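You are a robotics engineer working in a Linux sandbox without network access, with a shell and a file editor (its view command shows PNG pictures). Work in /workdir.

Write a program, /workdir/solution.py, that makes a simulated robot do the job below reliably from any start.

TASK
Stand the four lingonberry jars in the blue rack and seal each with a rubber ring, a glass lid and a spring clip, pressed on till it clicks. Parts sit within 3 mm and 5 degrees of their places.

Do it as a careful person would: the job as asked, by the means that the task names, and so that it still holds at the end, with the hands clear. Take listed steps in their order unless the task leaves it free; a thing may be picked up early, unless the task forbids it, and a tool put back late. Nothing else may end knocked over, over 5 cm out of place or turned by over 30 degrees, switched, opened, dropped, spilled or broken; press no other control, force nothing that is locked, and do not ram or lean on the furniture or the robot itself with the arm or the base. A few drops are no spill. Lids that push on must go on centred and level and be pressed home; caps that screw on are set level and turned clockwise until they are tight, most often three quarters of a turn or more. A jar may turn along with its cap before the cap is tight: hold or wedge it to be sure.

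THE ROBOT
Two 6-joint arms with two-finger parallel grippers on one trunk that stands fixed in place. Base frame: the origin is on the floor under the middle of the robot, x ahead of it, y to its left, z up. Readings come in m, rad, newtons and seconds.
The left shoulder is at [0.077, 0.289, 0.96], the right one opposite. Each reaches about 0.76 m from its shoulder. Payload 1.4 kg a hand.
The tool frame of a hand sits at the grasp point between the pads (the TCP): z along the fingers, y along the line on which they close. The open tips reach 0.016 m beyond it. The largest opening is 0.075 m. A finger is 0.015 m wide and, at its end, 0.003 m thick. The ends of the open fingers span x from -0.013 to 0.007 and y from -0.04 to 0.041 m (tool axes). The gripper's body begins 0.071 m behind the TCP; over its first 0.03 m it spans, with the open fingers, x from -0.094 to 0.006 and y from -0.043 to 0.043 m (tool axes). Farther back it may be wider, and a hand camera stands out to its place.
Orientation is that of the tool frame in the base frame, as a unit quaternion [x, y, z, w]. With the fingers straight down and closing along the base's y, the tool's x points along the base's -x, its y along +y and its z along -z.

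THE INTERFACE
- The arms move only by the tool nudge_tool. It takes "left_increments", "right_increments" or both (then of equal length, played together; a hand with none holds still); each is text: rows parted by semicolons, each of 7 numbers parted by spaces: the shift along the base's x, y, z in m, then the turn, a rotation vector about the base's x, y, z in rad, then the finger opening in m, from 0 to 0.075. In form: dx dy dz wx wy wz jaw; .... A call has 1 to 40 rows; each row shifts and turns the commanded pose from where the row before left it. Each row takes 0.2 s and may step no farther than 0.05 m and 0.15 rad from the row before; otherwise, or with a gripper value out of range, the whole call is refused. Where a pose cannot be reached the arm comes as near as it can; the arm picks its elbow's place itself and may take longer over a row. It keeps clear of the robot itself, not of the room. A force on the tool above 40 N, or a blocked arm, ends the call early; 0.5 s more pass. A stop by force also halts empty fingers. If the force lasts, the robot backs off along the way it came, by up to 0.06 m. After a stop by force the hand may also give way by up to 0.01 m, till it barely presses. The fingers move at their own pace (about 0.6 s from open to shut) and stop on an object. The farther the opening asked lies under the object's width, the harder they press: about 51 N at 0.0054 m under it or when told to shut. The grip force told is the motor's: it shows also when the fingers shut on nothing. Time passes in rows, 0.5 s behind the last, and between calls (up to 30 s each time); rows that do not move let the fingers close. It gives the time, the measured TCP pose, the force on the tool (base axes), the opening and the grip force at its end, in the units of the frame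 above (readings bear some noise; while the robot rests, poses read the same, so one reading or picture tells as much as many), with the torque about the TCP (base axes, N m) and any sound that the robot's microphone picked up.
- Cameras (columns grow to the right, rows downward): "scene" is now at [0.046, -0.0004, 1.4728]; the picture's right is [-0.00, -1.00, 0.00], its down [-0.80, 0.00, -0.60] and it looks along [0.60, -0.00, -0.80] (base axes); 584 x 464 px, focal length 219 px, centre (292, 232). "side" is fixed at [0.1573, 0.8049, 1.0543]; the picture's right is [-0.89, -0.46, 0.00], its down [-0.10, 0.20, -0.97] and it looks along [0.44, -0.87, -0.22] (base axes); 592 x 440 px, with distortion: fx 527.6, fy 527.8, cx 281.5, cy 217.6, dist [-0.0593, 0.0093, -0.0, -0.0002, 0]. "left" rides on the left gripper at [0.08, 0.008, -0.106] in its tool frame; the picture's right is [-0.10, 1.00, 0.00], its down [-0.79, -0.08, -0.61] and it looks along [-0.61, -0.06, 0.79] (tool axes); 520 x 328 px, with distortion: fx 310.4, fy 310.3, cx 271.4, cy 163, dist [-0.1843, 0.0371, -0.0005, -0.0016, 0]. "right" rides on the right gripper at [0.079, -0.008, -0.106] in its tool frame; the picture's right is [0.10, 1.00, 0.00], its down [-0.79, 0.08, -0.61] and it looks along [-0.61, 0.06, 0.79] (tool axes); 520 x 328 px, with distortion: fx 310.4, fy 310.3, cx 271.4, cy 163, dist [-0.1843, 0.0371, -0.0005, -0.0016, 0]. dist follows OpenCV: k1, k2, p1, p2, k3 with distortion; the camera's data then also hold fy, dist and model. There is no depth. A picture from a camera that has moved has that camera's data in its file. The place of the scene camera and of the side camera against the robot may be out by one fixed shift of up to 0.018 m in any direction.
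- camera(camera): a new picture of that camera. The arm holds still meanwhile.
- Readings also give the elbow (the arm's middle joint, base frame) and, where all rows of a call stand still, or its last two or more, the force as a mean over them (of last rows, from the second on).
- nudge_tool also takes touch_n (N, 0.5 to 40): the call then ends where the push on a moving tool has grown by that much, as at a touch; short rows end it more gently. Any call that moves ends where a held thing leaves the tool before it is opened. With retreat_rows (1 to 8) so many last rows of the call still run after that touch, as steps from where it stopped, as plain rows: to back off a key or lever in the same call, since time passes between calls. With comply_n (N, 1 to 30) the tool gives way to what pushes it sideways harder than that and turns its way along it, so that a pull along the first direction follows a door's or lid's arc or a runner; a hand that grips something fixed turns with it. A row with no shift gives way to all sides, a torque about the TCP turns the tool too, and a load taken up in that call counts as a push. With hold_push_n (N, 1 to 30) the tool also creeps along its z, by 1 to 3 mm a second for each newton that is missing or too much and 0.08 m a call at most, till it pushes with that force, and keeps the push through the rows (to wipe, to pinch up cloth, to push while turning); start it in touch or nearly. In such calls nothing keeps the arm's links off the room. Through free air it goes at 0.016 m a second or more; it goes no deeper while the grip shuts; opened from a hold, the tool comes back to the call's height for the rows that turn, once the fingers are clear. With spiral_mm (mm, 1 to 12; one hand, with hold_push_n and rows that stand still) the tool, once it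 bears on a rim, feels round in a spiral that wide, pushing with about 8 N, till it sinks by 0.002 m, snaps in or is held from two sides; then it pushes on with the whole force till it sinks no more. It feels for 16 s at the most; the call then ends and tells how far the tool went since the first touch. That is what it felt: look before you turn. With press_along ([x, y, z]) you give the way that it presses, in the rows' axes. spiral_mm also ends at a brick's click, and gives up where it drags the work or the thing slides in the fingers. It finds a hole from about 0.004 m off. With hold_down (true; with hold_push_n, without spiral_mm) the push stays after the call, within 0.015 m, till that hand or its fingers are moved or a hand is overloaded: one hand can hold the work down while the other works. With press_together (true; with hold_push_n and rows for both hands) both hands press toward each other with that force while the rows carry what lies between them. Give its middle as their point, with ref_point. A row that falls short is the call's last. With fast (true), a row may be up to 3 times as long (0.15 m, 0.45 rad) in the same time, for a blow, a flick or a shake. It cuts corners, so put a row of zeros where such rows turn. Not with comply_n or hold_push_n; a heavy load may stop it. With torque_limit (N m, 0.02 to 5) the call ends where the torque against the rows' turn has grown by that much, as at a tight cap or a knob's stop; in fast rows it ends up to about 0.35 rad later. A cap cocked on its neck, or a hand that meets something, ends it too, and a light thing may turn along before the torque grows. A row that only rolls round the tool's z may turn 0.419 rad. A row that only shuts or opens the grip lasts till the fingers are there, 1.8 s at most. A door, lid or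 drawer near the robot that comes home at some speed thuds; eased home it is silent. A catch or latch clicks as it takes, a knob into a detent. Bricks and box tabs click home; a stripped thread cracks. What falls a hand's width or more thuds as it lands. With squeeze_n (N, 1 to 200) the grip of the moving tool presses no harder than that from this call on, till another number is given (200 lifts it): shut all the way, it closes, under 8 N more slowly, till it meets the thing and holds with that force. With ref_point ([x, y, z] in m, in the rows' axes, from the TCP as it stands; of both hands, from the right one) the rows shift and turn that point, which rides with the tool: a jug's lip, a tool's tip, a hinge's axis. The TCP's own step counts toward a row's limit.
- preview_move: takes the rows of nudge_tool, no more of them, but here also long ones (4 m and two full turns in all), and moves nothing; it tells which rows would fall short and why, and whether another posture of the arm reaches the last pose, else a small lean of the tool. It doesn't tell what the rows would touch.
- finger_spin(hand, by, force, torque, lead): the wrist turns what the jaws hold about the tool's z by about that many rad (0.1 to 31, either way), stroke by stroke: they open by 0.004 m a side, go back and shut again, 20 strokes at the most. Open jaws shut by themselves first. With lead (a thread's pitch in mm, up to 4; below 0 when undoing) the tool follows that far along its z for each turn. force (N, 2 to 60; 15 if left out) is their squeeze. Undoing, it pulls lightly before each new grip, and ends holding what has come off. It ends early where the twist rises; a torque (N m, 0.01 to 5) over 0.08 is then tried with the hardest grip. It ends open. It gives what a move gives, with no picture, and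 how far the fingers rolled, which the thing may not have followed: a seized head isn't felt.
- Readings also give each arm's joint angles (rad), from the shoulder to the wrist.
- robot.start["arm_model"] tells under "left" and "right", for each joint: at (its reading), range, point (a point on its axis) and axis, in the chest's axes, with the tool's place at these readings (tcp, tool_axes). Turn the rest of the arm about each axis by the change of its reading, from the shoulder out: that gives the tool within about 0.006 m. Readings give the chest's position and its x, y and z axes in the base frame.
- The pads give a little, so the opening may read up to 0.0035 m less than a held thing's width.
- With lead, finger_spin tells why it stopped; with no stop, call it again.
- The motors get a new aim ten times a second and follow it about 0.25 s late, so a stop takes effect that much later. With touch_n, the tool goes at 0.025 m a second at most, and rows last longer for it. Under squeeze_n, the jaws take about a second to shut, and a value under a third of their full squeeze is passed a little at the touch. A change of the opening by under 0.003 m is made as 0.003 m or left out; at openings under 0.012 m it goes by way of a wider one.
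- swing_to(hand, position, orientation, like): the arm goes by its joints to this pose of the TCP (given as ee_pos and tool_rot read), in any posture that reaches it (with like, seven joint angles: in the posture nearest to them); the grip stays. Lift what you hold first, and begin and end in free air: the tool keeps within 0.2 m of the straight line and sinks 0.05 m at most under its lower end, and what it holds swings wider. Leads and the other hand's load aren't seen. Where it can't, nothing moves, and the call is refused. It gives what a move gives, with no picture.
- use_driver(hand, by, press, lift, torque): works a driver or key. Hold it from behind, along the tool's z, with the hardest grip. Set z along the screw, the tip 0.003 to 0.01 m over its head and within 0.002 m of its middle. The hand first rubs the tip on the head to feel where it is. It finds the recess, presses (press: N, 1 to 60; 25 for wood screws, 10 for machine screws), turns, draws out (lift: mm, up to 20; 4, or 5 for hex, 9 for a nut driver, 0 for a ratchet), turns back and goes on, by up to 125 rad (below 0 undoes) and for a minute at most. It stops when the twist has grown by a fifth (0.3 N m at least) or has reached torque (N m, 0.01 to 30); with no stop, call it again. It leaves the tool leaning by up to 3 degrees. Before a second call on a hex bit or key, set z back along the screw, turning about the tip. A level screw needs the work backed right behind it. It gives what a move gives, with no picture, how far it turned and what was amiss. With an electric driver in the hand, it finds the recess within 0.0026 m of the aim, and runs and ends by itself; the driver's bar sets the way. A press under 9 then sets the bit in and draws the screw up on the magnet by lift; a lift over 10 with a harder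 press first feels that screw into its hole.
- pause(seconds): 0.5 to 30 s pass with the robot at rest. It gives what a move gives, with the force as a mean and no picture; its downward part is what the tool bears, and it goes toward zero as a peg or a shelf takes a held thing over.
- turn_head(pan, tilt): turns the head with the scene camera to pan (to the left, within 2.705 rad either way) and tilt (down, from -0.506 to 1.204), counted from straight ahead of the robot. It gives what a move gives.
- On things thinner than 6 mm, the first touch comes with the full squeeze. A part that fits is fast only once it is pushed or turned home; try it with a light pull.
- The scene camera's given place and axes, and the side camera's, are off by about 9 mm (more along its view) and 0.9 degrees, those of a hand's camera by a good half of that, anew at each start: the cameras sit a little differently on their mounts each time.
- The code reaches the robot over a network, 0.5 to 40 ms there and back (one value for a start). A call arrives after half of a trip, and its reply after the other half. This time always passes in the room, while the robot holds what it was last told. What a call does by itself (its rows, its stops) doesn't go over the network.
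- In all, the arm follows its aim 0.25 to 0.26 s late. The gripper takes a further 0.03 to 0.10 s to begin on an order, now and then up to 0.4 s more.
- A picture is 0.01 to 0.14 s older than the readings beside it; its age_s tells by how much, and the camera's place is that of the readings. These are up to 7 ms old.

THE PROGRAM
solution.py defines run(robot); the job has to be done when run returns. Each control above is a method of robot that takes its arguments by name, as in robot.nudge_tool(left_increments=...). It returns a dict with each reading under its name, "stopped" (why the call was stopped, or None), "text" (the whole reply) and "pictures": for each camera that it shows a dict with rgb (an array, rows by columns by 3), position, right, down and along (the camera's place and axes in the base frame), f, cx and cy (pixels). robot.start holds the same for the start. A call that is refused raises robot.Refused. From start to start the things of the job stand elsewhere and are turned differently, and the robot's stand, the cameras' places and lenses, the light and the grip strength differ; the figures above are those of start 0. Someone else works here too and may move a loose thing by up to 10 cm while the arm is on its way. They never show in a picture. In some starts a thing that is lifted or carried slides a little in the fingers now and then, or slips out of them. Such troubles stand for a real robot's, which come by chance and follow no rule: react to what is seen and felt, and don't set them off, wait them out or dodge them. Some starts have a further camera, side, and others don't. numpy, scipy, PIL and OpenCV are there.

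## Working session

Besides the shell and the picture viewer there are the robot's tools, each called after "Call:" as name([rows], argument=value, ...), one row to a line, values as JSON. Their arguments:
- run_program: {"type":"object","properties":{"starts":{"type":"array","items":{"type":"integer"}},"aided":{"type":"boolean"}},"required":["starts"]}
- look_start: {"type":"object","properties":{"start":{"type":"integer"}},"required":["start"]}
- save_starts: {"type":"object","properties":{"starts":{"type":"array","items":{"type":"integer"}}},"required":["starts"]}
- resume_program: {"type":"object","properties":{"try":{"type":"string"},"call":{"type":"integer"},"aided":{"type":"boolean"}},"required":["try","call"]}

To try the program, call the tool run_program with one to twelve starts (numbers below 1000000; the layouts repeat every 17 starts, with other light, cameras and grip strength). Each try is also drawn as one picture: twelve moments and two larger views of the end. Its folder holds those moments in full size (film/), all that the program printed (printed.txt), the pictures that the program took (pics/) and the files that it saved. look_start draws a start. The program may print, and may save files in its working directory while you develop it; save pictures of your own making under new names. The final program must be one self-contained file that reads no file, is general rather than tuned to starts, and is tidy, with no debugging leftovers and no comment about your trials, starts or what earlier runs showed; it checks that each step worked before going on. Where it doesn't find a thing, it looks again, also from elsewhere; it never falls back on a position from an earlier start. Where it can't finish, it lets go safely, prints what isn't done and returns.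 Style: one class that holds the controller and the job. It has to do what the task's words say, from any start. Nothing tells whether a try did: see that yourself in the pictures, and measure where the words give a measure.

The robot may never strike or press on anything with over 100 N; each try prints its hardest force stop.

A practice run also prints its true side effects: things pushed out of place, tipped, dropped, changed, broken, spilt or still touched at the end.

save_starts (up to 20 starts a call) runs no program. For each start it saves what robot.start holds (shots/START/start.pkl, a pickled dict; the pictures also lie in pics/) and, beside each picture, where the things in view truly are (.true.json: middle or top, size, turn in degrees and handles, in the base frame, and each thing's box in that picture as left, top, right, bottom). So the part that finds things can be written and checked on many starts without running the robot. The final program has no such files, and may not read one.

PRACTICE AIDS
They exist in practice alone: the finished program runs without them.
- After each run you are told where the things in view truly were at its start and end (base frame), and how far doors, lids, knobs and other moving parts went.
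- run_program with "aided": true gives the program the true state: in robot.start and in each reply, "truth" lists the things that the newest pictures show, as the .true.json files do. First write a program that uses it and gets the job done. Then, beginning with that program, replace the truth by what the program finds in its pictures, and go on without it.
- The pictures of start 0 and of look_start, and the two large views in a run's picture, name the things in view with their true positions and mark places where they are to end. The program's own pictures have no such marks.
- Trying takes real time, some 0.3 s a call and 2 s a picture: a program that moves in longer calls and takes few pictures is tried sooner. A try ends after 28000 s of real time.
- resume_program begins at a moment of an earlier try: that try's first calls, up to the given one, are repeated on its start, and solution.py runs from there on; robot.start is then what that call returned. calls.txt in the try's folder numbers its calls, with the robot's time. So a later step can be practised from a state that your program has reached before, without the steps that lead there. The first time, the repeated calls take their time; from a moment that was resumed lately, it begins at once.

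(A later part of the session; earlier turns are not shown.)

```bash
cd /workdir && cat src/c_arm.py
```

```text
# ---------------------------------------------------------------- the controller and the job

class Preserver:
    def __init__(self, robot):
        self.robot = robot
        self.reading = robot.start
        self.heard = ""
        self.stage = None
        self.rack = None
        self.rack_sightings = []
        self.things = []
        self.pegs = []
        self.unseen = np.zeros(SPOTS.shape[:2])
        self.surveys = 0
        self.wells = [Record(place=place, stack=[], failures=0) for place in well_places()]
        self.arms = [self.make_arm("left", 1), self.make_arm("right", -1)]

    def make_arm(self, name, side):
        arm = Record(name=name, side=side, flaws=np.zeros(15), bias=np.zeros(6), jaw=OPEN, load=None, parked=False)
        position, frame = arm.command = arm.aim = self.measured(arm)
        view = arm.blank = make_view(self.robot.start["pictures"][name])
        arm.mount = (view.origin - position) @ frame, frame.T @ view.axes
        return arm

    # ------------------------------------------------------------ moving

    def measured(self, arm):
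        return np.array(self.reading[arm.name + "_ee_pos"]), from_quaternion(self.reading[arm.name + "_tool_rot"])

    def joints(self, arm):
        return inverse(arm.side, *self.measured(arm))[0]

    def pose(self, arm):
        """Where the tool truly is, as far as the arm's flaws are known."""
        return true_pose(arm.side, self.joints(arm), arm.flaws)

    def opening(self, arm):
        return self.reading[arm.name + "_gripper_width"]

    def motor_angles(self, arm, position, frame):
        q = inverse(arm.side, position - arm.flaws[12:], frame)[0]
        return q - joint_errors(arm.side, q, arm.flaws)

    def slack(self, arm, position, frame):
        """How far, in about rad, a pose lies within the arm's reach; below zero it lies outside."""
        q, stretch = inverse(arm.side, position - arm.flaws[12:], frame)
        q = q - joint_errors(arm.side, q, arm.flaws)
        to_stretch = min(q[2], np.pi) - FOREARM_BEND - 0.3 if stretch > 0 else -1
        return min(np.min(q - JOINT_LOW) - 0.04, np.min(JOINT_HIGH - q) - 0.04, to_stretch)

    def send(self, arm, targets, jaws=None, **options):
        """Plays one row for each set of motor angles. Tells whether all of them ran."""
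        rows, arm.parked = [], False
        position, frame = arm.command
        for q, jaw in zip(targets, jaws or [arm.jaw] * len(targets)):
            new_position, new_frame = forward(arm.side, q)
            step = np.r_[new_position - position, turn_between(frame, new_frame)]
            parts = int(max(np.linalg.norm(step[:3]) / 0.049, np.linalg.norm(step[3:]) / 0.148)) + 1
            rows += [" ".join(f"{value:.6f}" for value in (*step / parts, jaw))] * parts
            position, frame, arm.jaw = new_position, new_frame, jaw
        for first in range(0, len(rows), 40):
            self.reading = self.robot.nudge_tool(**{arm.name + "_increments": ";".join(rows[first:first + 40])}, **options)
            self.heard += "".join(line for line in self.reading["text"].splitlines() if line.startswith("heard"))
            if self.reading["stopped"] or "out of reach" in self.reading["text"]:
                arm.command, arm.aim = self.measured(arm), self.pose(arm)
                return False
        arm.command = position, frame
        return True

    def grip(self, arm, jaw, force=200):
        return self.send(arm, [inverse(arm.side, *arm.command)[0]], [jaw], squeeze_n=force)

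    def line(self, arm, position, frame, step):
        """Motor angles along the straight line from the present aim to a new one."""
        start, start_frame = arm.aim
        rotation = turn_between(start_frame, frame)
        count = int(max(np.linalg.norm(position - start) / step, np.linalg.norm(rotation) / 0.08)) + 1
        arm.aim = position, frame
        return [self.motor_angles(arm, start + (position - start) * share, turn(rotation * share) @ start_frame)
                for share in np.arange(1, count + 1) / count]

    def glide(self, arm, position, frame=None, step=0.005, fade=FADE):
        """A precise straight move. A small dither keeps the joints from sticking, and fades out at the end."""
        path = self.line(arm, position, arm.aim[1] if frame is None else frame, step)
        shake, sizes = dither(arm.side, path[-1]), (1.15,) * len(path) + fade + (0,)
        path += path[-1:] * (len(sizes) - len(path))
        return self.send(arm, [q + arm.bias + shake * size * (-1) ** i for i, (q, size) in enumerate(zip(path, sizes))])

    def pushed(self, arm, path):
        """The path from the present reading, with each moving joint led by its dead band."""
        lead = np.abs(dither(arm.side, path[0])) * np.clip((path[-1] - path[0]) / 0.002, -1, 1)
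        return [q + arm.bias + 0.8 * lead for q in path[1:]]

    def slide(self, arm, shift, step=0.015):
        """A smooth straight move without dither."""
        start = self.motor_angles(arm, *arm.aim)
        return self.send(arm, self.pushed(arm, [start] + self.line(arm, arm.aim[0] + shift, arm.aim[1], step)))

    def slide_to(self, arm, position, frame):
        """A quick straight move."""
        return self.send(arm, [q + arm.bias for q in self.line(arm, position, frame, 0.025)])

    def sweep(self, arm, poses):
        """Motor angles through these poses, even in the joints and short enough for one row each."""
        corners = [self.motor_angles(arm, *pose) for pose in poses]
        path = []
        for first, second in zip(corners, corners[1:]):
            (start, start_frame), (end, end_frame) = forward(arm.side, first), forward(arm.side, second)
            count = int(max(np.linalg.norm(end - start) / 0.035, np.linalg.norm(turn_between(start_frame, end_frame)) / 0.13,
                            np.abs(second - first).max() / 0.13)) + 1
            path += [first + (second - first) * i / count for i in range(1, count + 1)]
        return path

    def raised(self, arm, pose, height):
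        """The pose lifted to at least this height, and drawn toward the arm's own circle as far as needed."""
        position, frame = pose
        position = flat(position) + UP * max(position[2], height)
        outward = unit(flat(position - shoulder(arm.side)))
        inward = outward * np.sign(apart(position, shoulder(arm.side)) - 0.3)
        for back in np.arange(0, 0.15, 0.01):
            if self.slack(arm, position - inward * back, frame) > 0:
                return position - inward * back, frame
        return pose

    def travel(self, arm, position, frame):
        """A quick move through free air, as low as the things on the table allow."""
        start, goal = arm.aim, (position, frame)
        obstacles = self.obstacles()
        wanted = min([0.025] + [self.room(arm, *pose, obstacles) - 0.002 for pose in (start, goal)])
        options = []
        for height in np.arange(min(start[0][2], position[2]), 1.01, 0.015).tolist() + [1.01]:
            corners = [start, self.raised(arm, start, height), self.raised(arm, goal, height), goal]
            path = self.sweep(arm, corners)
            poses = [true_pose(arm.side, q, arm.flaws) for q in path]
            room = min(self.room(arm, *pose, obstacles)
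                       - min(0.025, wanted + 0.5 * min(apart(pose[0], start[0]), apart(pose[0], position)))
                       for pose in poses)
            options.append((room, path))
            if room >= 0:
                break
        arm.aim = goal
        path = max(options, key=lambda option: option[0])[1]
        return self.send(arm, [q + arm.bias for q in path])

    def park(self, arm):
        position = np.array([0.27, 0.46 * arm.side, 0.99])
        arm.parked = arm.parked or self.travel(arm, position, hand_frame(bearing(arm.side, position), 0))

    def make_way(self, arm):
        """Parks the other arm."""
        self.park(self.arms[arm.side > 0])

    def holds(self, arm):
        if arm.load is None:
            return False
        narrowest, widest = PARTS[arm.load.thing.kind].widths
        return narrowest < self.opening(arm) < widest

    def check(self, arm, done=True):
        """Gives up the present move if the load is gone or the arm was stopped."""
        if arm.load and not self.holds(arm):
            raise RuntimeError(f"the {arm.load.thing.kind} is not in the hand")
        if not done:
            raise RuntimeError(f"the arm was stopped: {self.reading['stopped'] or 'out of reach'}")

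    def steady(self, arm, position, frame, tolerance=0.001):
        """Glides to a pose in free air until the readings agree with it. What is left between them is made up for in
        later moves."""
        for _ in range(3):
            self.check(arm, self.glide(arm, position, frame, 0.008))
            lag = self.motor_angles(arm, position, frame) - self.joints(arm)
            arm.bias = np.clip(arm.bias + 0.8 * lag, -0.04, 0.04)
            if np.linalg.norm((self.pose(arm)[0] - position) * (1, 1, 0.6)) < tolerance:
                break

    def rise(self, arm, height, step):
        """Lifts the hand straight up, drawing it in where the arm would not reach."""
        self.check(arm, self.slide(arm, UP * 0.02, min(step, 0.012)))
        position = self.raised(arm, arm.aim, arm.aim[0][2] + height - 0.02)[0]
        self.check(arm, self.slide(arm, position - arm.aim[0], step))

    # ------------------------------------------------------------ room for the hand

    def obstacles(self, *without):
        """Upright cylinders (x, y, radius, top) that the hand has to keep clear of, save these things and their pegs."""
        found = [(*shoulder(arm.side)[:2], 0.065, 1.05) for arm in self.arms]
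        if self.rack and all(apart(thing.position, self.rack.position) > PLATE_RADIUS for thing in without):
            found.append((*self.rack.position[:2], PLATE_RADIUS, PLATE + 0.034))
        found += [(*peg[:2], 0.024, ON_PUCK + 0.005) for peg in self.pegs
                  if not any(is_on_peg(thing) and apart(thing.position, peg) < 0.03 for thing in without)]
        without += tuple(arm.load.thing for arm in self.arms if arm.load)
        for thing in self.things:
            if not any(thing is other for other in without):
                points = points_of(thing)
                middle = points.mean(0)
                found.append((*middle[:2], np.linalg.norm((points - middle)[:, :2], axis=1).max(), points[:, 2].max()))
        return np.array(found)

    def room(self, arm, position, frame, obstacles, opening=None):
        """The least gap to the obstacles, the boards and the robot's base plate: of the hand as it is, with its load,
        or of the bare hand at a given opening."""
        points = [HAND] + finger_points(arm.jaw if opening is None else opening)
        if arm.load and opening is None:
            points.append(arm.load.position + BODY[arm.load.thing.kind] @ arm.load.frame.T)
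        points = position + np.vstack(points) @ frame.T
        beside = np.linalg.norm(points[:, None, :2] - obstacles[:, :2], axis=2) - obstacles[:, 2]
        gaps = np.maximum(beside, points[:, 2:] - obstacles[:, 3])
        return min(gaps.min(), np.maximum(points[:, 0] - BASE_FRONT, points[:, 2] - BASE_TOP).min(),
                   points[:len(HAND), 2].min() - BOARD)

    # ------------------------------------------------------------ looking

    def picture(self, arm):
        """A picture of the hand's camera, placed in the room by the arm's true pose."""
        view = make_view(self.robot.camera(camera=arm.name)["pictures"][arm.name])
        view.joints, view.opening = self.joints(arm), self.opening(arm)
        return self.placed(arm, view)

    def placed(self, arm, view):
        position, frame = view.tool = true_pose(arm.side, view.joints, arm.flaws)
        view.origin, view.axes = position + frame @ arm.mount[0], frame @ arm.mount[1]
        view.hidden = np.zeros_like(view.hidden)
        for points in finger_points(view.opening) + [PALM]:
            paint(view.hidden, view, position + points @ frame.T)
        view.hidden = cv2.dilate(view.hidden, np.ones((9, 9), np.uint8))
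        return view

    def masked(self, arm, view, things=()):
        """The picture without the robot's base plate, the hand's load and these things."""
        rows, columns = view.hidden.shape
        grid = np.dstack(np.meshgrid(np.arange(4, columns, 8), np.arange(4, rows, 8)))
        plate = on_level(view, grid, min(BASE_TOP - 0.03, view.origin[2]))[..., 0] < BASE_FRONT
        hidden = cv2.resize(plate.astype(np.uint8), (columns, rows), interpolation=cv2.INTER_NEAREST)
        for thing in things:
            paint(hidden, view, points_of(thing))
        for piece in PIECES[arm.load.thing.kind] if arm.load else ():
            paint(hidden, view, view.tool[0] + (arm.load.position + piece @ arm.load.frame.T) @ view.tool[1].T)
        return changed(view, hidden=view.hidden | cv2.dilate(hidden, np.ones((5, 5), np.uint8)))

    def toward(self, arm, view, place):
        """The picture without the load and the things that stand between the camera and a place."""
        return self.masked(arm, view, [thing for thing in self.things if apart(thing.position, place) > 0.045
                                       and apart(thing.position, view.origin) < apart(place, view.origin)
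                                       and not (arm.load and thing is arm.load.thing)])

    def look_near(self, arm, position, frame, points):
        """Takes a picture of some points from near a pose and turned like it, so that the arm's errors are the same."""
        obstacles, options = self.obstacles(), []
        for shift in product((0, 0.04), (0, -0.04, 0.04, -0.075, 0.075), (-0.065, -0.1, -0.135), (0, 0.035)):
            look = self.raised(arm, (position + frame @ shift[:3] + UP * shift[3], frame), 0)
            if self.slack(arm, *look) > 0:
                view = self.placed(arm, changed(arm.blank, joints=self.motor_angles(arm, *look), opening=arm.jaw))
                view = self.toward(arm, view, points.mean(0))
                options.append((8 * np.linalg.norm(look[0] - position) - 2.5 * in_sight(view, project(view, points)).mean()
                                - 100 * min(self.room(arm, *look, obstacles), 0.022), look))
        if not options:
            raise RuntimeError("there is no place to look from")
        look = min(options, key=lambda option: option[0])[1]
        self.check(arm, self.travel(arm, *look))
        self.steady(arm, *look, np.inf)
        return self.picture(arm)

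    def vantage(self, arm, target, distance, yaw, lean):
        """The pose from which the target shows above the fingertips in the hand's picture."""
        frame = hand_frame(bearing(arm.side, target) + yaw, lean)
        origin, axes = arm.mount
        return target - frame @ (origin + distance * unit(axes[:, 2] - 0.22 * axes[:, 1])), frame

    def look_at(self, arm, target, distance, yaw=0.0, lean=0.0, lowest=0.86):
        """Takes a picture of a place, from as near to the wished yaw and lean as the arm can get."""
        self.make_way(arm)
        options = []
        obstacles = self.obstacles()
        for more_yaw in np.arange(-90, 91, 15) * DEG:
            for more_lean in np.arange(-30, 41, 5) * DEG:
                for farther in (0, 0.03, 0.06, 0.1):
                    position, frame = self.vantage(arm, target, distance + farther, yaw + more_yaw, lean + more_lean)
                    cost = abs(more_yaw) + 2 * abs(more_lean) + 8 * farther
                    if position[2] >= lowest and self.slack(arm, position, frame) > 0:
                        options.append((cost, position, frame))
        for _, position, frame in sorted(options, key=lambda option: option[0]):
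            eye = position + frame @ arm.mount[0]
            edge = eye[0] + (target[0] - 0.05 - eye[0]) * max(eye[2] - BASE_TOP, 0) / (eye[2] - target[2])
            if edge > BASE_FRONT and self.room(arm, position, frame, obstacles) > 0.03:
                self.travel(arm, position, frame)
                self.grip(arm, arm.jaw)
                return self.picture(arm)
        return None

    # ------------------------------------------------------------ calibration

    def find_fingers(self, arm, views):
        """Finds how the camera truly sits on the hand, from where the open fingers show."""
        view = changed(views[0], rgb=np.max([view.rgb for view in views], 0), origin=arm.mount[0], axes=arm.mount[1],
                       hidden=np.zeros_like(views[0].hidden))
        found = align([view], finger_outline(OPEN), np.zeros(3), np.eye(3), [0.008] * 6, (40, 30, 20, 14, 8, 5, 3, 2, 2))
        if found.fit > 0.6:
            arm.mount = (view.origin - found.position) @ found.frame, found.frame.T @ view.axes
        return found.fit > 0.6

    def calibrate(self):
        """Fits both arms' flaws, and the rack's place, to all sightings of the rack."""
        def rack_pose(x):
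            return np.array([x[30], x[31], PLATE]), turn(UP * x[32])

        def residual(x):
            rack, rack_frame = rack_pose(x)
            errors = []
            for arm, q, offset, relative in self.rack_sightings:
                position, frame = true_pose(arm.side, q, x[:15] if arm.side > 0 else x[15:30])
                camera = frame @ arm.mount[1]
                seen = turn(UP * round(turn_between(camera @ relative, rack_frame)[2] / (np.pi / 2)) * np.pi / 2)
                seen = seen @ camera @ relative
                errors += [(position + frame @ arm.mount[0] + camera @ offset - rack) / MM,
                           np.cross(rack_frame.T, seen.T).sum(0) / 2 / 0.004]
            return np.concatenate(errors)

        spread = np.r_[np.tile([0.03] * 6 + [0.05] * 6 + [0.005] * 3, 2), 1, 1, 1]
        x = np.r_[self.arms[0].flaws, self.arms[1].flaws, self.rack.position[:2], turn_between(np.eye(3), self.rack.frame)[2]]
        for scale in (30, 5, 1, 1):
            x = solve(residual, x, spread, scale, 1)
        self.rack.position, self.rack.frame = rack_pose(x)
        for arm, flaws in zip(self.arms, (x[:15], x[15:30])):
            aim = self.motor_angles(arm, *arm.aim)
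            arm.flaws = flaws
            arm.aim = true_pose(arm.side, aim, flaws)

    def learn_arm(self, arm):
        """Looks at the rack from several postures to learn how far the arm truly lies from its readings."""
        fingers_found, views, count = False, [], 0
        postures = [(0, 0, 0.33), (45, -10, 0.3), (-45, 10, 0.3), (0, 25, 0.33), (0, -15, 0.3), (20, 10, 0.36), (-20, 0, 0.36),
                    (30, -15, 0.4), (-30, 15, 0.4), (60, 10, 0.33), (-60, -10, 0.33)]
        for yaw, lean, distance in postures:
            view = self.look_at(arm, self.rack.position, distance, yaw * DEG, lean * DEG, 0.88 if count else 0.92)
            if view is None:
                continue
            views.append(view)
            if len(views) <= 3 or not fingers_found:
                fingers_found = self.find_fingers(arm, views)
            found = find_rack(self.placed(arm, view), self.rack.position)
            if found:
                if not self.rack_sightings:
                    self.rack.frame = turn(UP * turn_between(np.eye(3), found.frame)[2])
                self.rack_sightings.append((arm, view.joints, (found.position - view.origin) @ view.axes,
                                            view.axes.T @ found.frame))
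                self.calibrate()
                count += 1
            if count >= 4 and fingers_found:
                return
        if count < 2 or not fingers_found:
            raise RuntimeError(f"the {arm.name} hand's camera doesn't show the rack and the fingers well enough")

    def spot_rack(self):
        """Finds the rack's rough place with the head's camera."""
        for pan, tilt in ((0, 1.05), (0.3, 1.2), (-0.3, 1.2), (0, 0.85)):
            self.reading = self.robot.turn_head(pan=pan, tilt=tilt)
            middle = blue_disc(make_view(self.robot.camera(camera="scene")["pictures"]["scene"]), X * 0.4, 0.45)
            if middle is not None:
                self.rack = Record(position=middle, frame=np.eye(3))
                return
        raise RuntimeError("the rack can't be seen")
```

```bash
cd /workdir && cat src/d_find.py src/d_plan.py
```

```text
    # ------------------------------------------------------------ knowing where things are

    def loose(self, kind):
        return [thing for thing in self.things if thing.kind == kind and thing.well is None]

    def forget(self, thing):
        self.things = [other for other in self.things if other is not thing]

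    def fitted(self):
        return [thing for well in self.wells for thing in well.stack]

    def all_fitted(self, kind):
        return sum(thing.kind == kind for thing in self.fitted()) == len(self.wells)

    def on_rack(self, place):
        return apart(place, self.rack.position) < PLATE_RADIUS + 0.01

    def notice(self, arm, view):
        """Adds the loose parts that a picture shows to those already known. On the rack, where much looks like a part,
        only the kind that is being fitted is looked for."""
        view = self.masked(arm, view, self.fitted())
        self.unseen[well_shown(view)] *= 0.1
        for kind in ("ring", "lid", "jar", "clip"):
            if self.all_fitted(kind):
                continue
            for place in suspects(view, kind)[:8]:
                pixel = project(view, place)
                taken = [middle_of(thing) for thing in self.things if thing.kind != kind and sureness(thing) > 0.2]
                if (self.on_rack(place) and kind != self.stage) or any(
                        apart(on_level(view, pixel, middle[2]), middle) < 0.03 for middle in taken):
                    continue
                found = locate(view, kind, resting_poses(kind, place), 0.03 if kind == "jar" else 0.012, 4)
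                if is_credible(view, found) and TABLE - 0.02 < found.position[2] < TABLE + 0.045:
                    if kind == "ring" and not self.on_rack(place):
                        found.position = on_level(view, project(view, found.position), ON_PUCK)
                    self.remember(found)

    def remember(self, found):
        """Of two sightings in one place, the surer one stands."""
        same = [thing for thing in self.things
                if apart(middle_of(thing), middle_of(found)) < (0.045 if thing.kind == found.kind else 0.03)]
        if all(thing.well is None and sureness(found) > sureness(thing) for thing in same):
            for thing in same:
                self.forget(thing)
            self.things.append(changed(found, well=None, tried=[], missed=False, clicked=False))
            self.update(self.things[-1], found)

    def update(self, thing, found):
        thing.position, thing.frame, thing.score = found.position, found.frame, found.score
        if thing.kind == "ring":
            self.pegs = [peg for peg in self.pegs if apart(peg, thing.position) > 0.04] + [peg_of(thing)] * is_on_peg(thing)

    def sight_again(self, arm, view, thing, radius):
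        """Fits a loose part near where it is known to be. Tells whether it is there."""
        view = self.toward(arm, view, thing.position)
        found = locate(view, thing.kind, [(thing.position, thing.frame)] + resting_poses(thing.kind, middle_of(thing)), radius)
        if is_credible(view, found):
            self.update(thing, at_rest([view], found, (TABLE, BOARD, ON_PUCK) if thing.kind == "ring" else (TABLE, BOARD)))
        return is_credible(view, found)

    def expect(self, place, reach):
        """Marks the table round a place as worth searching."""
        self.unseen += np.exp(-(np.linalg.norm((SPOTS - place)[..., :2], axis=2) / reach) ** 2)

    def lose(self, thing):
        """Gives up a part's known place, and looks for it round there."""
        self.forget(thing)
        self.expect(middle_of(thing), 0.11)
        self.search([thing.kind], 3)

    def survey(self):
        """Looks at that part of the table where an unknown part is most likely to lie, each time from another side."""
        likely = cv2.GaussianBlur(self.unseen, (0, 0), 2, borderType=cv2.BORDER_CONSTANT)
        spot = SPOTS.reshape(-1, 3)[likely.argmax()]
        arm = min(self.arms, key=lambda arm: apart(spot, shoulder(arm.side)) + bool(arm.load))
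        self.surveys += 1
        self.unseen[np.linalg.norm(SPOTS - spot, axis=2) < 0.08] *= 0.7
        target = np.maximum(spot - 0.03 * unit(flat(spot - shoulder(arm.side))), (0.25, -1, 0))
        view = self.look_at(arm, target, 0.36, (0, 15, -15)[self.surveys % 3] * DEG, -15 * DEG, 0.9)
        if view:
            self.notice(arm, view)

    def look_for(self, arm, thing):
        """Looks at a loose part from above, and tells whether it is there. If not, the table round its place is searched."""
        view = self.look_at(arm, middle_of(thing), 0.25, 0, -10 * DEG)
        if view and self.sight_again(arm, view, thing, 0.025):
            return True
        self.lose(thing)
        return False

    def search(self, kinds, looks):
        """Looks round until there is a part of these kinds for each well, or this many pictures are taken."""
        for _ in range(looks):
            if any(sum(thing.kind == kind for thing in self.things) < len(self.wells) for kind in kinds):
                self.survey()

    def look_again(self, kind):
        """Checks the loose parts of a kind and whatever seems to stand in their way, and searches the whole table."""
        places = [middle_of(thing) for thing in self.loose(kind)]
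        for thing in list(self.things):
            if thing.well is None and any(apart(middle_of(thing), place) < 0.1 for place in places):
                thing.missed = True
                self.look_for(min(self.arms, key=lambda arm: apart(thing.position, shoulder(arm.side))), thing)
        self.expect(self.rack.position, 0.5)
        self.search([kind], 16)

    def seat(self, well, kind):
        return flat(self.rack.position + self.rack.frame @ well.place) + UP * PARTS[kind].seat

    def move_rack(self, position, frame):
        """Takes the rack, and what stands in it, to be at this pose."""
        self.rack.position, self.rack.frame = flat(position) + UP * PLATE, levelled(frame)
        for well in self.wells:
            for thing in well.stack:
                thing.position = self.seat(well, thing.kind)

    def sight_rack(self, arm, view):
        """Fits the rack near where it is known to stand, or gives None."""
        view = self.masked(arm, view, self.fitted())
        _, position, frame = slide_over(view, rack_outline, [(self.rack.position, self.rack.frame)], 0.015)[0]
        found = align([view], rack_outline, position, frame, UPRIGHT, (6, 4, 3, 2, 2))
        return found if found.fit > 0.6 and found.seen > 35 else None

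    def sight_jar(self, arm, view, well):
        """Fits the jar in a well, with what is already on it, or gives None."""
        outline, seat = stack_outline(max(len(well.stack), 1)), self.seat(well, "jar")
        view = self.toward(arm, view, seat)
        guess = slide_over(view, outline, [(seat, np.eye(3))], 0.02)[0][1]
        found = fit_part([view], "jar", guess, np.eye(3), [0.005, 0.005, 0.0005, 0.003, 0.003, 0.001], outline)
        return found if found.score > PARTS["jar"].shown + 5 * apart(found.position, seat) else None

    def whole_outline(self, eye):
        """The outline of the rack with whatever stands in it."""
        curves = rack_outline(eye)
        for well in self.wells:
            place = well.place + UP * (PARTS["jar"].seat - PLATE)
            if well.stack:
                curves += [(points + place, *rest) for points, *rest in stack_outline(len(well.stack))(eye - place)]
        return curves

    def sight_moved_rack(self, view):
        """Fits the rack and its jars anywhere near where they were, or gives None."""
        poses = [(self.rack.position + (x, y, 0), self.rack.frame @ turn(UP * yaw))
                 for x, y, yaw in product((-0.07, 0, 0.07), (-0.07, 0, 0.07), np.arange(-40, 41, 5) * DEG)]
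        options = []
        for _, position, frame in slide_over(view, self.whole_outline, poses, 0.045)[:4]:
            poses = [(position, frame @ turn(UP * yaw)) for yaw in np.arange(-6, 7, 1.5) * DEG]
            options.append(slide_over(view, self.whole_outline, poses, 0.012)[0])
        found = align([view], self.whole_outline, *max(options, key=lambda option: option[0])[1:], UPRIGHT, (4, 3, 2, 2))
        return found if agreement([view], self.whole_outline, found.position, found.frame) > 0.3 else None

    def find_rack_again(self):
        """Finds the rack anew, as it may have been moved. A free hand does the looking."""
        arm = min(self.arms, key=lambda arm: 2 * bool(arm.load) + arm.parked)
        for distance, yaw in ((0.38, 0), (0.42, 35), (0.42, -35)):
            view = self.look_at(arm, self.rack.position, distance, yaw * DEG, -10 * DEG, 0.94)
            found = view and self.sight_moved_rack(view)
            if found:
                self.move_rack(found.position, found.frame)
                return True
        return False

    # ------------------------------------------------------------ planning

    def pose_cost(self, arm, position, frame, obstacles, opening):
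        """How awkward a tool pose is: near the arm's limits, near other things, or near the card behind the rack."""
        slack = min(self.slack(arm, position, frame), self.slack(arm, position + UP * 0.025, frame))
        if slack < 0:
            return np.inf
        cramp = max(0.02 - self.room(arm, position, frame, obstacles, opening), 0)
        tips = position + np.vstack([points[5:8] for points in finger_points(opening)]) @ frame.T
        body = position + HAND @ frame.T
        behind = np.max(body[:, 0] - 0.2 * (body[:, 2] - TABLE)) - max(self.rack.position[0] + 0.14, position[0] + 0.03)
        return (max(1 - slack / 0.2, 0) ** 2 + (cramp / 0.01) ** 2 + 100 * max(cramp - 0.018, 0) / 0.01
                + (max(TABLE - 0.004 - tips[:, 2].min(), 0) / 0.002) ** 2 + (max(behind, 0) / 0.03) ** 2)

    def best_yaw(self, arm, place, pose_at, obstacles, opening, dislike=lambda yaw: 0):
        """The least cost of the pose `pose_at(yaw)` near this place, and its yaw."""
        best = (np.inf, 0.0)
        if apart(place, shoulder(arm.side)) < 0.72:
            for offset in sorted(np.arange(-120, 121, 15) * DEG, key=abs):
                yaw = bearing(arm.side, place) + offset
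                cost = 0.5 * offset ** 2 + dislike(yaw)
                if cost < best[0]:
                    best = min(best, (cost + self.pose_cost(arm, *pose_at(yaw), obstacles, opening), yaw))
        return best

    def take_pose(self, thing, yaw, lean, side):
        """The grasp on a part. A ring that is stuck on its peg is taken as it will hang once it has been loosened."""
        position, frame = hanging(peg_of(thing), -side * across(yaw)) if is_stuck(thing) else (thing.position, thing.frame)
        return grasp_pose(PARTS[thing.kind].tips, position, frame[:, 2], yaw, lean, side)

    def take_options(self, arm, thing):
        """For each way to hold a part, the cost and the yaw of the best grasp. Yaws already tried cost more."""
        if is_lying(thing):
            return [(self.lying_grasp(arm, thing)[0], 0.0)] * len(LEANS)

        def dislike(yaw, side):
            cost = sum(max(np.cos(2 * (yaw - old)), 0) for old in thing.tried)
            if side and not is_level(thing.frame) and not is_stuck(thing):
                below_top = 1 + side * across(yaw) @ unit(flat(thing.frame[:, 2]))
                cost += 8 * below_top ** 2 + 100 * (below_top > 0.55)
            return cost

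        obstacles = self.obstacles(thing, *self.beneath(thing))
        return [self.best_yaw(arm, thing.position, lambda yaw: self.take_pose(thing, yaw, lean, side), obstacles,
                              PARTS[thing.kind].approach, lambda yaw: dislike(yaw, side))
                for side, lean in product(PARTS[thing.kind].sides, LEANS)]

    def beneath(self, thing):
        return [other for other in self.fitted() if apart(other.position, thing.position) < 0.03]

    def in_the_way(self, kind, well):
        return [thing for thing in self.loose(kind) if apart(middle_of(thing), self.seat(well, kind)) < 0.06]

    def put_options(self, arm, kind, well):
        part, seat = PARTS[kind], self.seat(well, kind)
        obstacles = self.obstacles(*well.stack, *self.in_the_way(kind, well))
        return [self.best_yaw(arm, seat, lambda yaw: grasp_pose(part.tips, seat, UP, yaw, lean, side), obstacles, part.approach)
                for side, lean in product(part.sides, LEANS)]

    def best_move(self, arm, thing, well, takes, puts):
        blocked = any(other is not thing for other in self.in_the_way(thing.kind, well))
        moves = [Record(arm=arm, thing=thing, well=well, yaw=take[1], lean=lean, side=side,
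                        cost=min(take[0] + put[0] + ((lean - 8 * DEG) / (20 * DEG)) ** 2 + 1e4 * blocked, 1e4))
                 for take, put, (side, lean) in zip(takes, puts, product(PARTS[thing.kind].sides, LEANS))]
        return min(moves, key=lambda move: move.cost)

    def next_move(self, kind, wells):
        """Shares the loose parts of a kind out among these wells, and gives the move that should come first."""
        things = sorted(self.loose(kind), key=lambda thing: 0.05 * len(thing.tried) - thing.score - self.on_rack(thing.position))
        things = things[:len(wells)]
        puts = [[self.put_options(arm, kind, well) for arm in self.arms] for well in wells]
        moves = []
        for thing in things:
            takes = [self.take_options(arm, thing) for arm in self.arms]
            moves.append([min((self.best_move(arm, thing, well, *options) for arm, *options in zip(self.arms, takes, put)),
                              key=lambda move: move.cost) for well, put in zip(wells, puts)])
        shares = [[row[i] for row, i in zip(moves, order)] for order in permutations(range(len(wells)), len(things))]
        share = [move for move in min(shares, key=lambda share: sum(move.cost for move in share)) if move.cost < AWKWARD]
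        return min(share, default=None, key=lambda move: 2 * move.arm.parked + 0.3 * move.cost + 0.4 * len(move.thing.tried)
                   - 8 * apart(self.seat(move.well, kind), shoulder(move.arm.side)))

    def lying_grasp(self, arm, jar):
        """The cost and the pose of the best grasp across the flange of a jar that lies on its side. As the jar swings
        up, the flange creeps toward the fingertips and the jar's foot, so it is taken as deep as the table allows."""
        axis, obstacles, best = jar.frame[:, 2], self.obstacles(jar), (np.inf, None)
        options = [((lean / (25 * DEG)) ** 2 + (roll / (15 * DEG)) ** 2 + (skew / (8 * DEG)) ** 2,
                    turn(axis * roll) @ hand_frame(np.arctan2(axis[1], axis[0]) + way + skew, lean))
                   for way in (0, np.pi) for skew in np.array([-16, -8, 0, 8, 16]) * DEG
                   for lean in np.arange(-30, 46, 7.5) * DEG for roll in np.arange(-30, 31, 6) * DEG]
        for cost, frame in sorted(options, key=lambda option: option[0]):
            if cost < best[0]:
                position = top_of(jar) - flat(axis) * 0.004 - frame @ PIVOT
                lowest = tips_height(position, frame) - abs(frame[2, 1]) * OPEN / 2
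                shallow = max(top_of(jar)[2] - 0.026 - lowest, 0) / -frame[2, 2]
                pose = position - frame[:, 2] * shallow, frame
                cost += (shallow / 0.005) ** 2 + self.pose_cost(arm, *pose, obstacles, OPEN)
                best = min(best, (cost, pose), key=lambda option: option[0])
        return best

    def pinch_pose(self, arms, place, tips, along, obstacles):
        """The best arm and pose for a pinch across something round, as nearly as may be along this direction."""
        options = []
        for arm, lean in product(arms, LEANS):
            cost, yaw = self.best_yaw(arm, place, lambda yaw: grasp_pose(tips, place, UP, yaw, lean), obstacles, OPEN,
                                      lambda yaw: 8 * (1 - (across(yaw) @ along) ** 2))
            options.append((cost + (lean / (20 * DEG)) ** 2 + arm.parked, arm, *grasp_pose(tips, place, UP, yaw, lean)))
        cost, arm, position, frame = min(options, key=lambda option: option[0])
        if cost > AWKWARD:
            raise RuntimeError("there is no good way to pinch the ring")
        return arm, position, frame

    def put_pose(self, arm, seat, yaw):
        """The tool pose that holds the load level on this seat."""
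        frame = turn(UP * yaw) @ FINGERS_DOWN @ tilt_to(-arm.load.frame[:, 2]).T
        return seat - frame @ arm.load.position, frame

    def put_cost(self, arm, seat, obstacles):
        """The least cost of holding the load level on this seat, and the yaw for it."""
        return self.best_yaw(arm, seat, lambda yaw: self.put_pose(arm, seat, yaw), obstacles, PARTS[arm.load.thing.kind].approach)
```

```bash
cd /workdir && cat src/d_take.py src/d_zput.py
```

```text
    # ------------------------------------------------------------ taking a part

    def plan_again(self, move):
        """Plans the grasp for where the part is now known to be, and gives its pose."""
        arm, thing = move.arm, move.thing
        if is_lying(thing):
            cost, pose = self.lying_grasp(arm, thing)
        else:
            best = self.best_move(arm, thing, move.well, self.take_options(arm, thing), self.put_options(arm, thing.kind, move.well))
            move.yaw, move.lean, move.side = best.yaw, best.lean, best.side
            cost, pose = best.cost, self.take_pose(thing, move.yaw, move.lean, move.side)
        if cost > AWKWARD and is_on_peg(thing) and not is_stuck(thing):
            thing.missed = True
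            return self.plan_again(move)
        if cost > AWKWARD:
            raise RuntimeError(f"there is no good way to take the {thing.kind}")
        return pose

    def look_over(self, arm, thing, pose):
        """Looks at a loose part from just over a grasp or, failing that, from above."""
        arm.jaw = OPEN
        if is_lying(thing) or not self.sight_again(arm, self.look_near(arm, *pose, points_of(thing)), thing, 0.02):
            if not self.look_for(arm, thing):
                raise RuntimeError(f"the {thing.kind} is not where it was")

    def close_look(self, move):
        """Looks at the part until the picture and the planned grasp agree. Gives the grasp's pose."""
        thing, pose = move.thing, self.plan_again(move)
        for _ in range(3):
            self.look_over(move.arm, thing, pose)
            earlier, pose = pose, self.plan_again(move)
            if is_stuck(thing) or (np.linalg.norm(pose[0] - earlier[0]) < 0.02
                                   and np.linalg.norm(turn_between(earlier[1], pose[1])) < 22 * DEG):
                break
        return pose

    def reach_over(self, arm, position, frame, opening, depth):
        """Brings the hand to a pose but for this much along the fingers."""
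        arm.jaw = opening
        over = self.raised(arm, (position - frame[:, 2] * depth, frame), 0)[0]
        if np.linalg.norm(turn_between(arm.aim[1], frame)) > 5 * DEG or apart(arm.aim[0], over) > 0.03:
            self.check(arm, self.travel(arm, *self.raised(arm, (over - frame[:, 2] * 0.015, frame), 0)))
        self.steady(arm, over, frame, 0.002)

    def reach_in(self, arm, position):
        """Brings the fingers round something, first sideways and then along their own length."""
        start, along = arm.aim[0], arm.aim[1][:, 2]
        over = position + along * ((start - position) @ along)
        if np.linalg.norm(over - start) > 0.002:
            self.glide(arm, over, fade=FADE[-2:])
        self.check(arm, self.glide(arm, position, fade=FADE[2:]))
        if np.linalg.norm(self.pose(arm)[0] - position) > 0.0145:
            raise RuntimeError("something is in the fingers' way")

    def aim_again(self, arm, thing):
        """Looks at a part from just over the grasp. Gives how far it lies from where it was thought to be, or None."""
        view = self.picture(arm)
        _, position, frame = slide_over(view, OUTLINE[thing.kind], [(thing.position, thing.frame)], 0.012)[0]
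        found = fit_part([view], thing.kind, position, frame, [0.005, 0.005, 0.0005, 0.01, 0.01, 0.05])
        if found.score < PARTS[thing.kind].shown or not has_colour(view, found):
            return None
        shift = flat(top_of(found) - top_of(thing))
        thing.position = thing.position + shift
        return shift

    def pinch_lightly(self, arm):
        """Closes the fingers on a ring till they press with a few newtons."""
        opening = RING_PINCH
        for _ in range(4):
            self.grip(arm, opening + 0.0035)
            self.grip(arm, opening)
            force = self.reading[arm.name + "_grasp_force"]
            if 0.7 < force < 6.5:
                break
            if force < 30:
                opening += 0.0002 * np.sign(force - 3)

    def loosen(self, move):
        """Lifts a ring off its seat and leaves it hanging aslant on the peg, so that a finger gets inside it.
        The ring is rigid round the peg and soft above it, and only a light pinch gets it from one to the other."""
        def pinch():
            along = low if tilt_of(ring.frame) < HANG - 10 * DEG else unit(flat(ring.frame[:, 2]))
            return self.pinch_pose([arm], peg_of(ring), -0.012, along, self.obstacles(ring))[1:]

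        arm, ring, low = move.arm, move.thing, -move.side * across(move.yaw)
        position, frame = pinch()
        self.look_over(arm, ring, (position + UP * 0.012, frame))
        if not is_stuck(ring):
            return
        position, frame = pinch()
        low = frame[:, 1] * np.sign(frame[:, 1] @ (low - 3 * flat(ring.frame[:, 2])))
        self.reach_over(arm, position, frame, OPEN, 0.024)
        self.reach_in(arm, position)
        self.pinch_lightly(arm)
        self.slide(arm, UP * 0.012, 0.0021)
        self.slide(arm, UP * (position[2] + 0.021 - arm.aim[0][2]), 0.003)
        self.slide(arm, low * HANG_SHIFT, 0.0031)
        self.grip(arm, OPEN)
        self.slide(arm, UP * 0.015)
        (ring.position, ring.frame), ring.missed = hanging(peg_of(ring), low), False

    def take(self, move):
        arm, thing, part = move.arm, move.thing, PARTS[move.thing.kind]
        self.make_way(arm)
        for _ in range(4):
            if is_stuck(thing):
                self.loosen(move)
            position, frame = self.close_look(move)
            if not is_stuck(thing):
                break
        thing.tried.append(move.yaw)
        if is_stuck(thing):
            raise RuntimeError("the ring doesn't come off its seat")
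        self.reach_over(arm, position, frame, part.approach, part.hover + 0.01)
        shift = self.aim_again(arm, thing)
        if shift is None and len(thing.tried) % 2:
            raise RuntimeError(f"the {thing.kind} is not where it was")
        thing.missed = True
        self.reach_in(arm, position if shift is None else position + shift)
        position, frame = self.pose(arm)
        offset = (thing.position - position) @ frame
        self.grip(arm, 0, 5 if is_lying(thing) else part.force)
        arm.load = Record(thing=thing, position=offset * (1, abs(move.side), 1), frame=frame.T @ thing.frame,
                          grasp=(position, frame))
        self.check(arm)
        if thing.kind == "clip":
            self.grip(arm, 0)
        if is_lying(thing):
            self.rise(arm, 0.08, 0.007)
            self.swing_upright(move)
        else:
            self.rise(arm, 0.05, 0.02)
        self.see_load(arm, self.picture(arm), 0)
        thing.missed = False

    def see_load(self, arm, view, margin=0.05, pitches=(-10 * DEG, 0, 10 * DEG)):
        """Finds how the load lies in the hand. It stays between the pads, but may have slid and turned there. A new
        pose has to fit the picture better than the known one by a margin."""
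        def rating(found):
            aside = 0 if kind == "ring" else max(abs(top_of(found)[1]) - 0.002, 0)
            return found.score - min(10 * np.linalg.norm(top_of(found) - top_of(known)), 0.1) - 20 * aside

        load, kind = arm.load, arm.load.thing.kind
        self.check(arm)
        tool, tool_frame = view.tool
        rolls, outline = np.array(PARTS[kind].rolls) * DEG, held_jar_outline if kind == "jar" else OUTLINE[kind]
        spread = [0.004, 0.003, 0.004, rolls.max() / 3, 0.1, 0.05] if rolls.any() else [0.004, 0.001, 0.004, 0.02, 0.1, 0.05]
        turns = [turn(Y * pitch) @ turn(X * roll) for pitch, roll in product(pitches, rolls)]
        poses = [(tool + tool_frame @ (PAD + each @ (load.position - PAD)) - UP * drop, tool_frame @ each @ load.frame)
                 for each, drop in product(turns, (0, 0.005, 0.01))]
        in_hand = changed(view, origin=arm.mount[0], axes=arm.mount[1])
        options = [fit_part([in_hand], kind, (position - tool) @ tool_frame, tool_frame.T @ frame, spread, outline)
                   for _, position, frame in slide_over(view, outline, poses, 0.008)[:2 + 2 * len(rolls)]]
        options.append(fit_part([in_hand], kind, load.position, load.frame, spread, outline))
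        known = fit_part([in_hand], kind, load.position, load.frame, [1e-5] * 6, outline)
        found = max(options, key=rating)
        if found.score > max(0.6 * PARTS[kind].sure, known.score + margin * (3 if kind == "ring" else 1)):
            load.position, load.frame = found.position, found.frame
        return changed(found, known=known.score)

    def swing_upright(self, move):
        """A jar that is held lightly by its flange swings until friction stops it, some way off upright. Turning the
        hand on beyond that sets how it hangs in the hand; then a firm grip keeps it so."""
        arm, seat = move.arm, self.seat(move.well, "jar")
        for _ in range(3):
            self.see_load(arm, self.picture(arm), 0, np.arange(-112, 113, 7) * DEG)
            held_at = np.arctan2(-arm.load.frame[0, 2], -arm.load.frame[2, 2])
            if -8 * DEG < held_at < 35 * DEG and self.put_cost(arm, seat, self.obstacles())[0] < 3:
                break
            position, frame = self.pose(arm)
            lag = abs(np.arcsin(frame @ arm.load.frame[:, 2] @ unit(np.cross(frame[:, 1], UP))))
            wound = np.clip(move.lean - lag * np.sign(held_at - move.lean), -35 * DEG, 50 * DEG)
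            position = flat(shoulder(arm.side)) + 0.4 * unit(flat(position - shoulder(arm.side))) + UP * 0.91
            poses = [(position, hand_frame(bearing(arm.side, position), lean)) for lean in np.linspace(wound, 15 * DEG, 10)]
            self.check(arm, self.travel(arm, *max(poses, key=lambda pose: min(self.slack(arm, *pose), 0))))
        self.grip(arm, 0, PARTS["jar"].force)
        self.see_load(arm, self.picture(arm), 0, np.arange(-42, 43, 7) * DEG)

    # ------------------------------------------------------------ putting a part in its place

    def sight_seat(self, arm, view, well):
        """Where the load's seat is as seen in this picture, or None."""
        kind = arm.load.thing.kind
        if kind != "jar":
            jar = self.sight_jar(arm, view, well)
            return jar and jar.position + UP * (PARTS[kind].seat - PARTS["jar"].seat)
        rack = self.sight_rack(arm, view)
        if rack:
            self.move_rack(rack.position, rack.frame)
        return rack and rack.position + rack.frame @ well.place + UP * (PARTS["jar"].seat - PLATE)

    def find_seat(self, arm, well):
        """Looks at a well from near the pose that puts the load there. Gives the seat and the yaw for that pose."""
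        kind = arm.load.thing.kind
        for _ in range(3):
            self.make_way(arm)
            seat = self.seat(well, kind)
            cost, yaw = self.put_cost(arm, seat, self.obstacles(*well.stack))
            if cost > AWKWARD:
                raise RuntimeError(f"the {kind} can't be brought to its place as it lies in the hand")
            position, frame = self.put_pose(arm, seat, yaw)
            if kind == "jar":
                rims = [self.seat(each, kind) + circle(8, RIM_OUTER, 0.01) for each in self.wells + [well] if not each.stack]
                lean = min(angle_between(-UP, frame[:, 2]), 10 * DEG)
                view = self.look_near(arm, position + UP * 0.03, hand_frame(yaw, lean), np.vstack(rims))
            else:
                view = self.look_near(arm, position, frame, flat(seat) + cylinder(0.029, 0.77, 0.82))
            self.see_load(arm, view)
            seat = self.sight_seat(arm, view, well)
            if seat is not None:
                return seat, yaw
            self.find_rack_again()
        raise RuntimeError(f"the place for the {kind} can't be seen")

    def lower(self, arm, position, frame, seat):
        """Brings the load down from over its seat, and tells whether it got there. Fingertips that reach below the load
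        stop it that much higher. A ring is held just over the jar's neck, where the inner finger would land."""
        part = PARTS[arm.load.thing.kind]
        overhang = max(seat[2] - tips_height(position, frame), 0)
        if arm.load.thing.kind == "ring":
            self.steady(arm, position + UP * (NECK_TOP - part.seat + overhang + 0.002), frame, 0.0007)
            return True
        self.steady(arm, position + UP * (part.hover - 0.008), frame)
        self.check(arm, self.glide(arm, position - UP * 0.005, step=0.004, fade=FADE[-2:]))
        return self.pose(arm)[0][2] - position[2] < max(part.caught, overhang + 0.003)

    def put(self, arm, well):
        """Sets the load on its seat and lets go. Where it is caught on the way down, it is lifted and tried a little
        to one side."""
        def seated():
            pose = self.put_pose(arm, seat, yaw)
            if self.room(arm, *pose, self.obstacles(*well.stack), part.approach) < -0.004:
                raise RuntimeError(f"the {thing.kind} has turned too far in the hand")
            return pose

        thing, part = arm.load.thing, PARTS[arm.load.thing.kind]
        self.heard = ""
        seat, yaw = self.find_seat(arm, well)
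        position, frame = seated()
        self.check(arm, self.travel(arm, *self.raised(arm, (position, frame), position[2] + part.hover + 0.015)))
        for aside in (0 * X, 0 * X, X, -X, Y, -Y):
            self.steady(arm, position + UP * part.hover, frame, 0.002)
            view = self.picture(arm)
            self.see_load(arm, view)
            seen = self.sight_seat(arm, view, well)
            if seen is not None and apart(seen, seat) < 0.007:
                seat = seen
            position, frame = seated()
            if self.lower(arm, position + turn(UP * yaw) @ aside * 0.6 * min(part.caught, 0.007), frame, seat):
                break
            self.check(arm, self.slide(arm, UP * (position[2] + part.hover - arm.aim[0][2])))
        else:
            raise RuntimeError(f"the {thing.kind} doesn't go down onto its seat")
        if thing.kind == "clip":
            self.press(arm)
        thing.position, thing.frame = seat, levelled(self.pose(arm)[1] @ arm.load.frame)
        self.let_go(arm, part.approach)
        thing.clicked = "snap" in self.heard

    def press(self, arm):
        """Pushes straight down, harder and harder, until the clip clicks."""
        for force in range(6, 46, 4):
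            q = self.joints(arm)
            goal, shake = q + arm.bias - force * pad_moves(arm.side, q)[:, 2] / STIFFNESS, dither(arm.side, q)
            if "snap" in self.heard or not self.send(arm, [goal + shake, goal - shake, goal]):
                break
        self.send(arm, [self.joints(arm) + arm.bias])
        arm.aim = self.pose(arm)

    def let_go(self, arm, opening):
        """Opens the hand and draws it back."""
        arm.load = None
        self.grip(arm, opening)
        arm.aim = self.pose(arm)
        back = unit(UP - arm.aim[1][:, 2])
        self.slide(arm, self.raised(arm, (arm.aim[0] + back * 0.03, arm.aim[1]), 0)[0] - arm.aim[0], 0.012)
        arm.jaw = OPEN

    def put_back(self, arm):
        """Sets the load down where it came from: level if the arm can do that, or else as the hand stood when it took it."""
        self.make_way(arm)
        thing = arm.load.thing
        place = flat(middle_of(thing)) + UP * (TABLE if is_lying(thing) else thing.position[2])
        cost, yaw = self.put_cost(arm, place, self.obstacles(thing, *self.beneath(thing)))
        position, frame = self.put_pose(arm, place, yaw) if cost < AWKWARD else arm.load.grasp
        lowest = ((arm.load.position + BODY[thing.kind] @ arm.load.frame.T) @ frame[2]).min()
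        position = flat(position) + UP * (place[2] - lowest)
        self.check(arm, self.travel(arm, *self.raised(arm, (position, frame), position[2] + 0.04)))
        self.steady(arm, position + UP * 0.025, frame, 0.003)
        self.glide(arm, position - UP * 0.006, step=0.004, fade=FADE[-2:])
        thing.position, thing.frame = position + frame @ arm.load.position, frame @ arm.load.frame
        self.let_go(arm, PARTS[thing.kind].approach)

    def centre(self, well, thing):
        """A ring or lid that has come down on the jar's neck drops round it when it is pinched together with the flange.
        The fingers go down clear of both. Gives the arm that did it."""
        place, low = self.seat(well, "ring"), flat(thing.frame[:, 2])
        arm, position, frame = self.pinch_pose(self.arms, place, -0.007, unit(low), self.obstacles(thing, *well.stack))
        self.make_way(arm)
        self.reach_over(arm, position, frame, OPEN, 0.042)
        view = self.picture(arm)
        found = locate(view, thing.kind, seated_poses(thing.kind, self.seat(well, thing.kind)), 0.02)
        jar = self.sight_jar(arm, self.masked(arm, view, [found]) if thing.kind == "lid" else view, well)
        middle = jar.position if jar else found.position
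        position = position + flat(middle - place)
        self.reach_in(arm, position + flat(found.position - middle) / 2)
        self.glide(arm, position, fade=FADE[-2:])
        self.grip(arm, 0, 10)
        self.let_go(arm, OPEN)
        return arm
```

```bash
cd /workdir && cat src/d_zzjob.py; cat sv.py; cat rs.sh; cat harness.py
```

```text
    # ------------------------------------------------------------ the job

    def examine(self, arm, view, well, thing):
        """Finds how a part lies on its well, and gives "seated", "crooked" or "missing"."""
        kind, seat = thing.kind, self.seat(well, thing.kind)
        if kind == "jar":
            jar = self.sight_jar(arm, view, well)
            return "seated" if jar and has_colour(view, jar) else "missing"
        view = self.toward(arm, view, seat)
        found = locate(view, kind, seated_poses(kind, seat), 0.02)
        if found.score < PARTS[kind].shown or not has_colour(view, found):
            return "missing"
        self.update(thing, found)
        tilt = tilt_of(found.frame)
        if kind == "lid":
            lid = at_rest([view], changed(found, frame=np.eye(3)), [seat[2]])
            jar = self.sight_jar(arm, self.masked(arm, view, [lid]), well)
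            off = flat(lid.position - jar.position) if jar else np.zeros(3)
            thing.frame = found.frame if tilt > 13 * DEG else tilt_to(unit(UP + off))
            return "seated" if tilt < 13 * DEG and np.linalg.norm(off) < 0.0035 else "crooked"
        return "seated" if (thing.clicked if kind == "clip" else tilt < 5 * DEG) else "crooked"

    def inspect(self, arm, well, thing):
        """Checks a part that has come down on a well, and centres a crooked ring or lid. If it then sits right, it counts
        as fitted."""
        for pinches in range(5):
            state = "missing"
            if self.on_rack(arm.aim[0]):
                view = self.look_near(arm, arm.aim[0] + 0.03 * arm.aim[1][:, 2], arm.aim[1], points_of(thing))
                state = self.examine(arm, view, well, thing)
            if state == "missing":
                self.find_rack_again()
                view = self.look_at(arm, self.seat(well, "ring"), 0.23, 0, -10 * DEG, 0.9)
                state = self.examine(arm, view, well, thing) if view else state
            if state != "crooked" or thing.kind == "clip" or pinches == 4:
                break
            arm = self.centre(well, thing)
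        if state == "seated":
            thing.well, thing.position = well, self.seat(well, thing.kind)
            well.stack.append(thing)
            self.things = [other for other in self.things if other.well or not self.all_fitted(other.kind)]
        if state == "missing":
            thing.position, thing.frame = self.seat(well, thing.kind), np.eye(3)
            self.lose(thing)

    def recover(self, arm):
        """Frees the hand after a move that went wrong. A part that has slipped out is looked for under the hand."""
        if self.holds(arm) and self.attempt(self.put_back, arm):
            return
        load, place = arm.load, flat(self.pose(arm)[0])
        self.let_go(arm, PARTS[load.thing.kind].approach if load else arm.jaw)
        if load and apart(place, load.grasp[0]) > 0.04:
            load.thing.position, load.thing.frame = place + UP * BOARD, np.eye(3)
            if not self.on_rack(place):
                self.look_for(arm, load.thing)

    def attempt(self, step, *arguments):
        """Runs a step, and tells whether it went through."""
        try:
            step(*arguments)
            return True
        except (RuntimeError, self.robot.Refused) as trouble:
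            self.report(trouble)
            return False

    def fit_one(self, move):
        """Brings one part to its well. Where a well keeps refusing its part, what is already on it is checked again."""
        arm, thing, well = move.arm, move.thing, move.well
        taken = self.attempt(self.take, move)
        if not (taken and self.attempt(self.put, arm, well)):
            well.failures += taken and self.holds(arm)
            self.attempt(self.recover, arm)
        if taken and self.on_rack(thing.position):
            self.attempt(self.inspect, arm, well, thing)
        elif well.failures >= 2 and well.stack:
            below = well.stack.pop()
            below.well, well.failures = None, 0
            self.attempt(self.inspect, arm, well, below)

    def report(self, text):
        print(text)

    def prepare(self):
        """Finds the rack, calibrates both arms on it, and looks over the table."""
        for arm in self.arms:
            self.park(arm)
        self.spot_rack()
        for arm in self.arms:
            self.learn_arm(arm)
            self.expect(self.rack.position + Y * 0.33 * arm.side, 0.2)
        self.search(PARTS, 12)

    def fit_all(self, level, kind):
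        """Gives each well that is ready for it a part of this kind."""
        self.stage, searches = kind, 2
        for _ in range(16):
            wells = [well for well in self.wells if len(well.stack) == level]
            if not wells:
                return
            self.search([kind], 4 * (len(wells) == len(self.wells)))
            move = self.next_move(kind, wells)
            if move:
                self.fit_one(move)
            elif searches:
                searches -= 1
                self.look_again(kind)
            else:
                return

    def work(self):
        """Fits all jars, then all rings, lids and clips. A second round makes up for what the first one had to leave."""
        self.prepare()
        for level, kind in 2 * list(enumerate(PARTS)):
            self.fit_all(level, kind)

    def finish(self):
        """Leaves the hands empty and clear, and tells what isn't done."""
        for arm in self.arms:
            if arm.load:
                self.attempt(self.recover, arm)
            self.attempt(self.park, arm)
        for number, well in enumerate(self.wells, 1):
            lacking = list(PARTS)[len(well.stack):]
            self.report(f"Well {number}: " + (f"not done, it lacks {', '.join(lacking)}" if lacking else "jar sealed"))


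def run(robot):
    preserver = Preserver(robot)
    try:
        preserver.attempt(preserver.work)
    finally:
        preserver.finish()
# sv.py run cols scale call call ... : show the pictures taken at these calls (or ranges a-b)
from ds import *
d=load(sys.argv[1]); want=[tuple(map(int,(a.split('-')*2)[:2])) if '-' in a else (int(a),int(a)) for a in sys.argv[4:]]
mont([img(v,float(sys.argv[3]),text=f'{v.call} {v.tag}') for v in d['views'] if any(a<=v.call<=b for a,b in want)],int(sys.argv[2]))
#!/bin/bash
# rs.sh run call limit
sed "s#develop(robot,limit=34)#develop(robot,'/workdir/runs/$1/ck/$2.pkl',limit=$3)#" harness.py > solution.py
import os; os.environ['OMP_NUM_THREADS']=os.environ['OPENBLAS_NUM_THREADS']='1'
import sys; sys.path.insert(0,'/workdir')
from wrap import *
def run(robot): develop(robot,limit=34)
```

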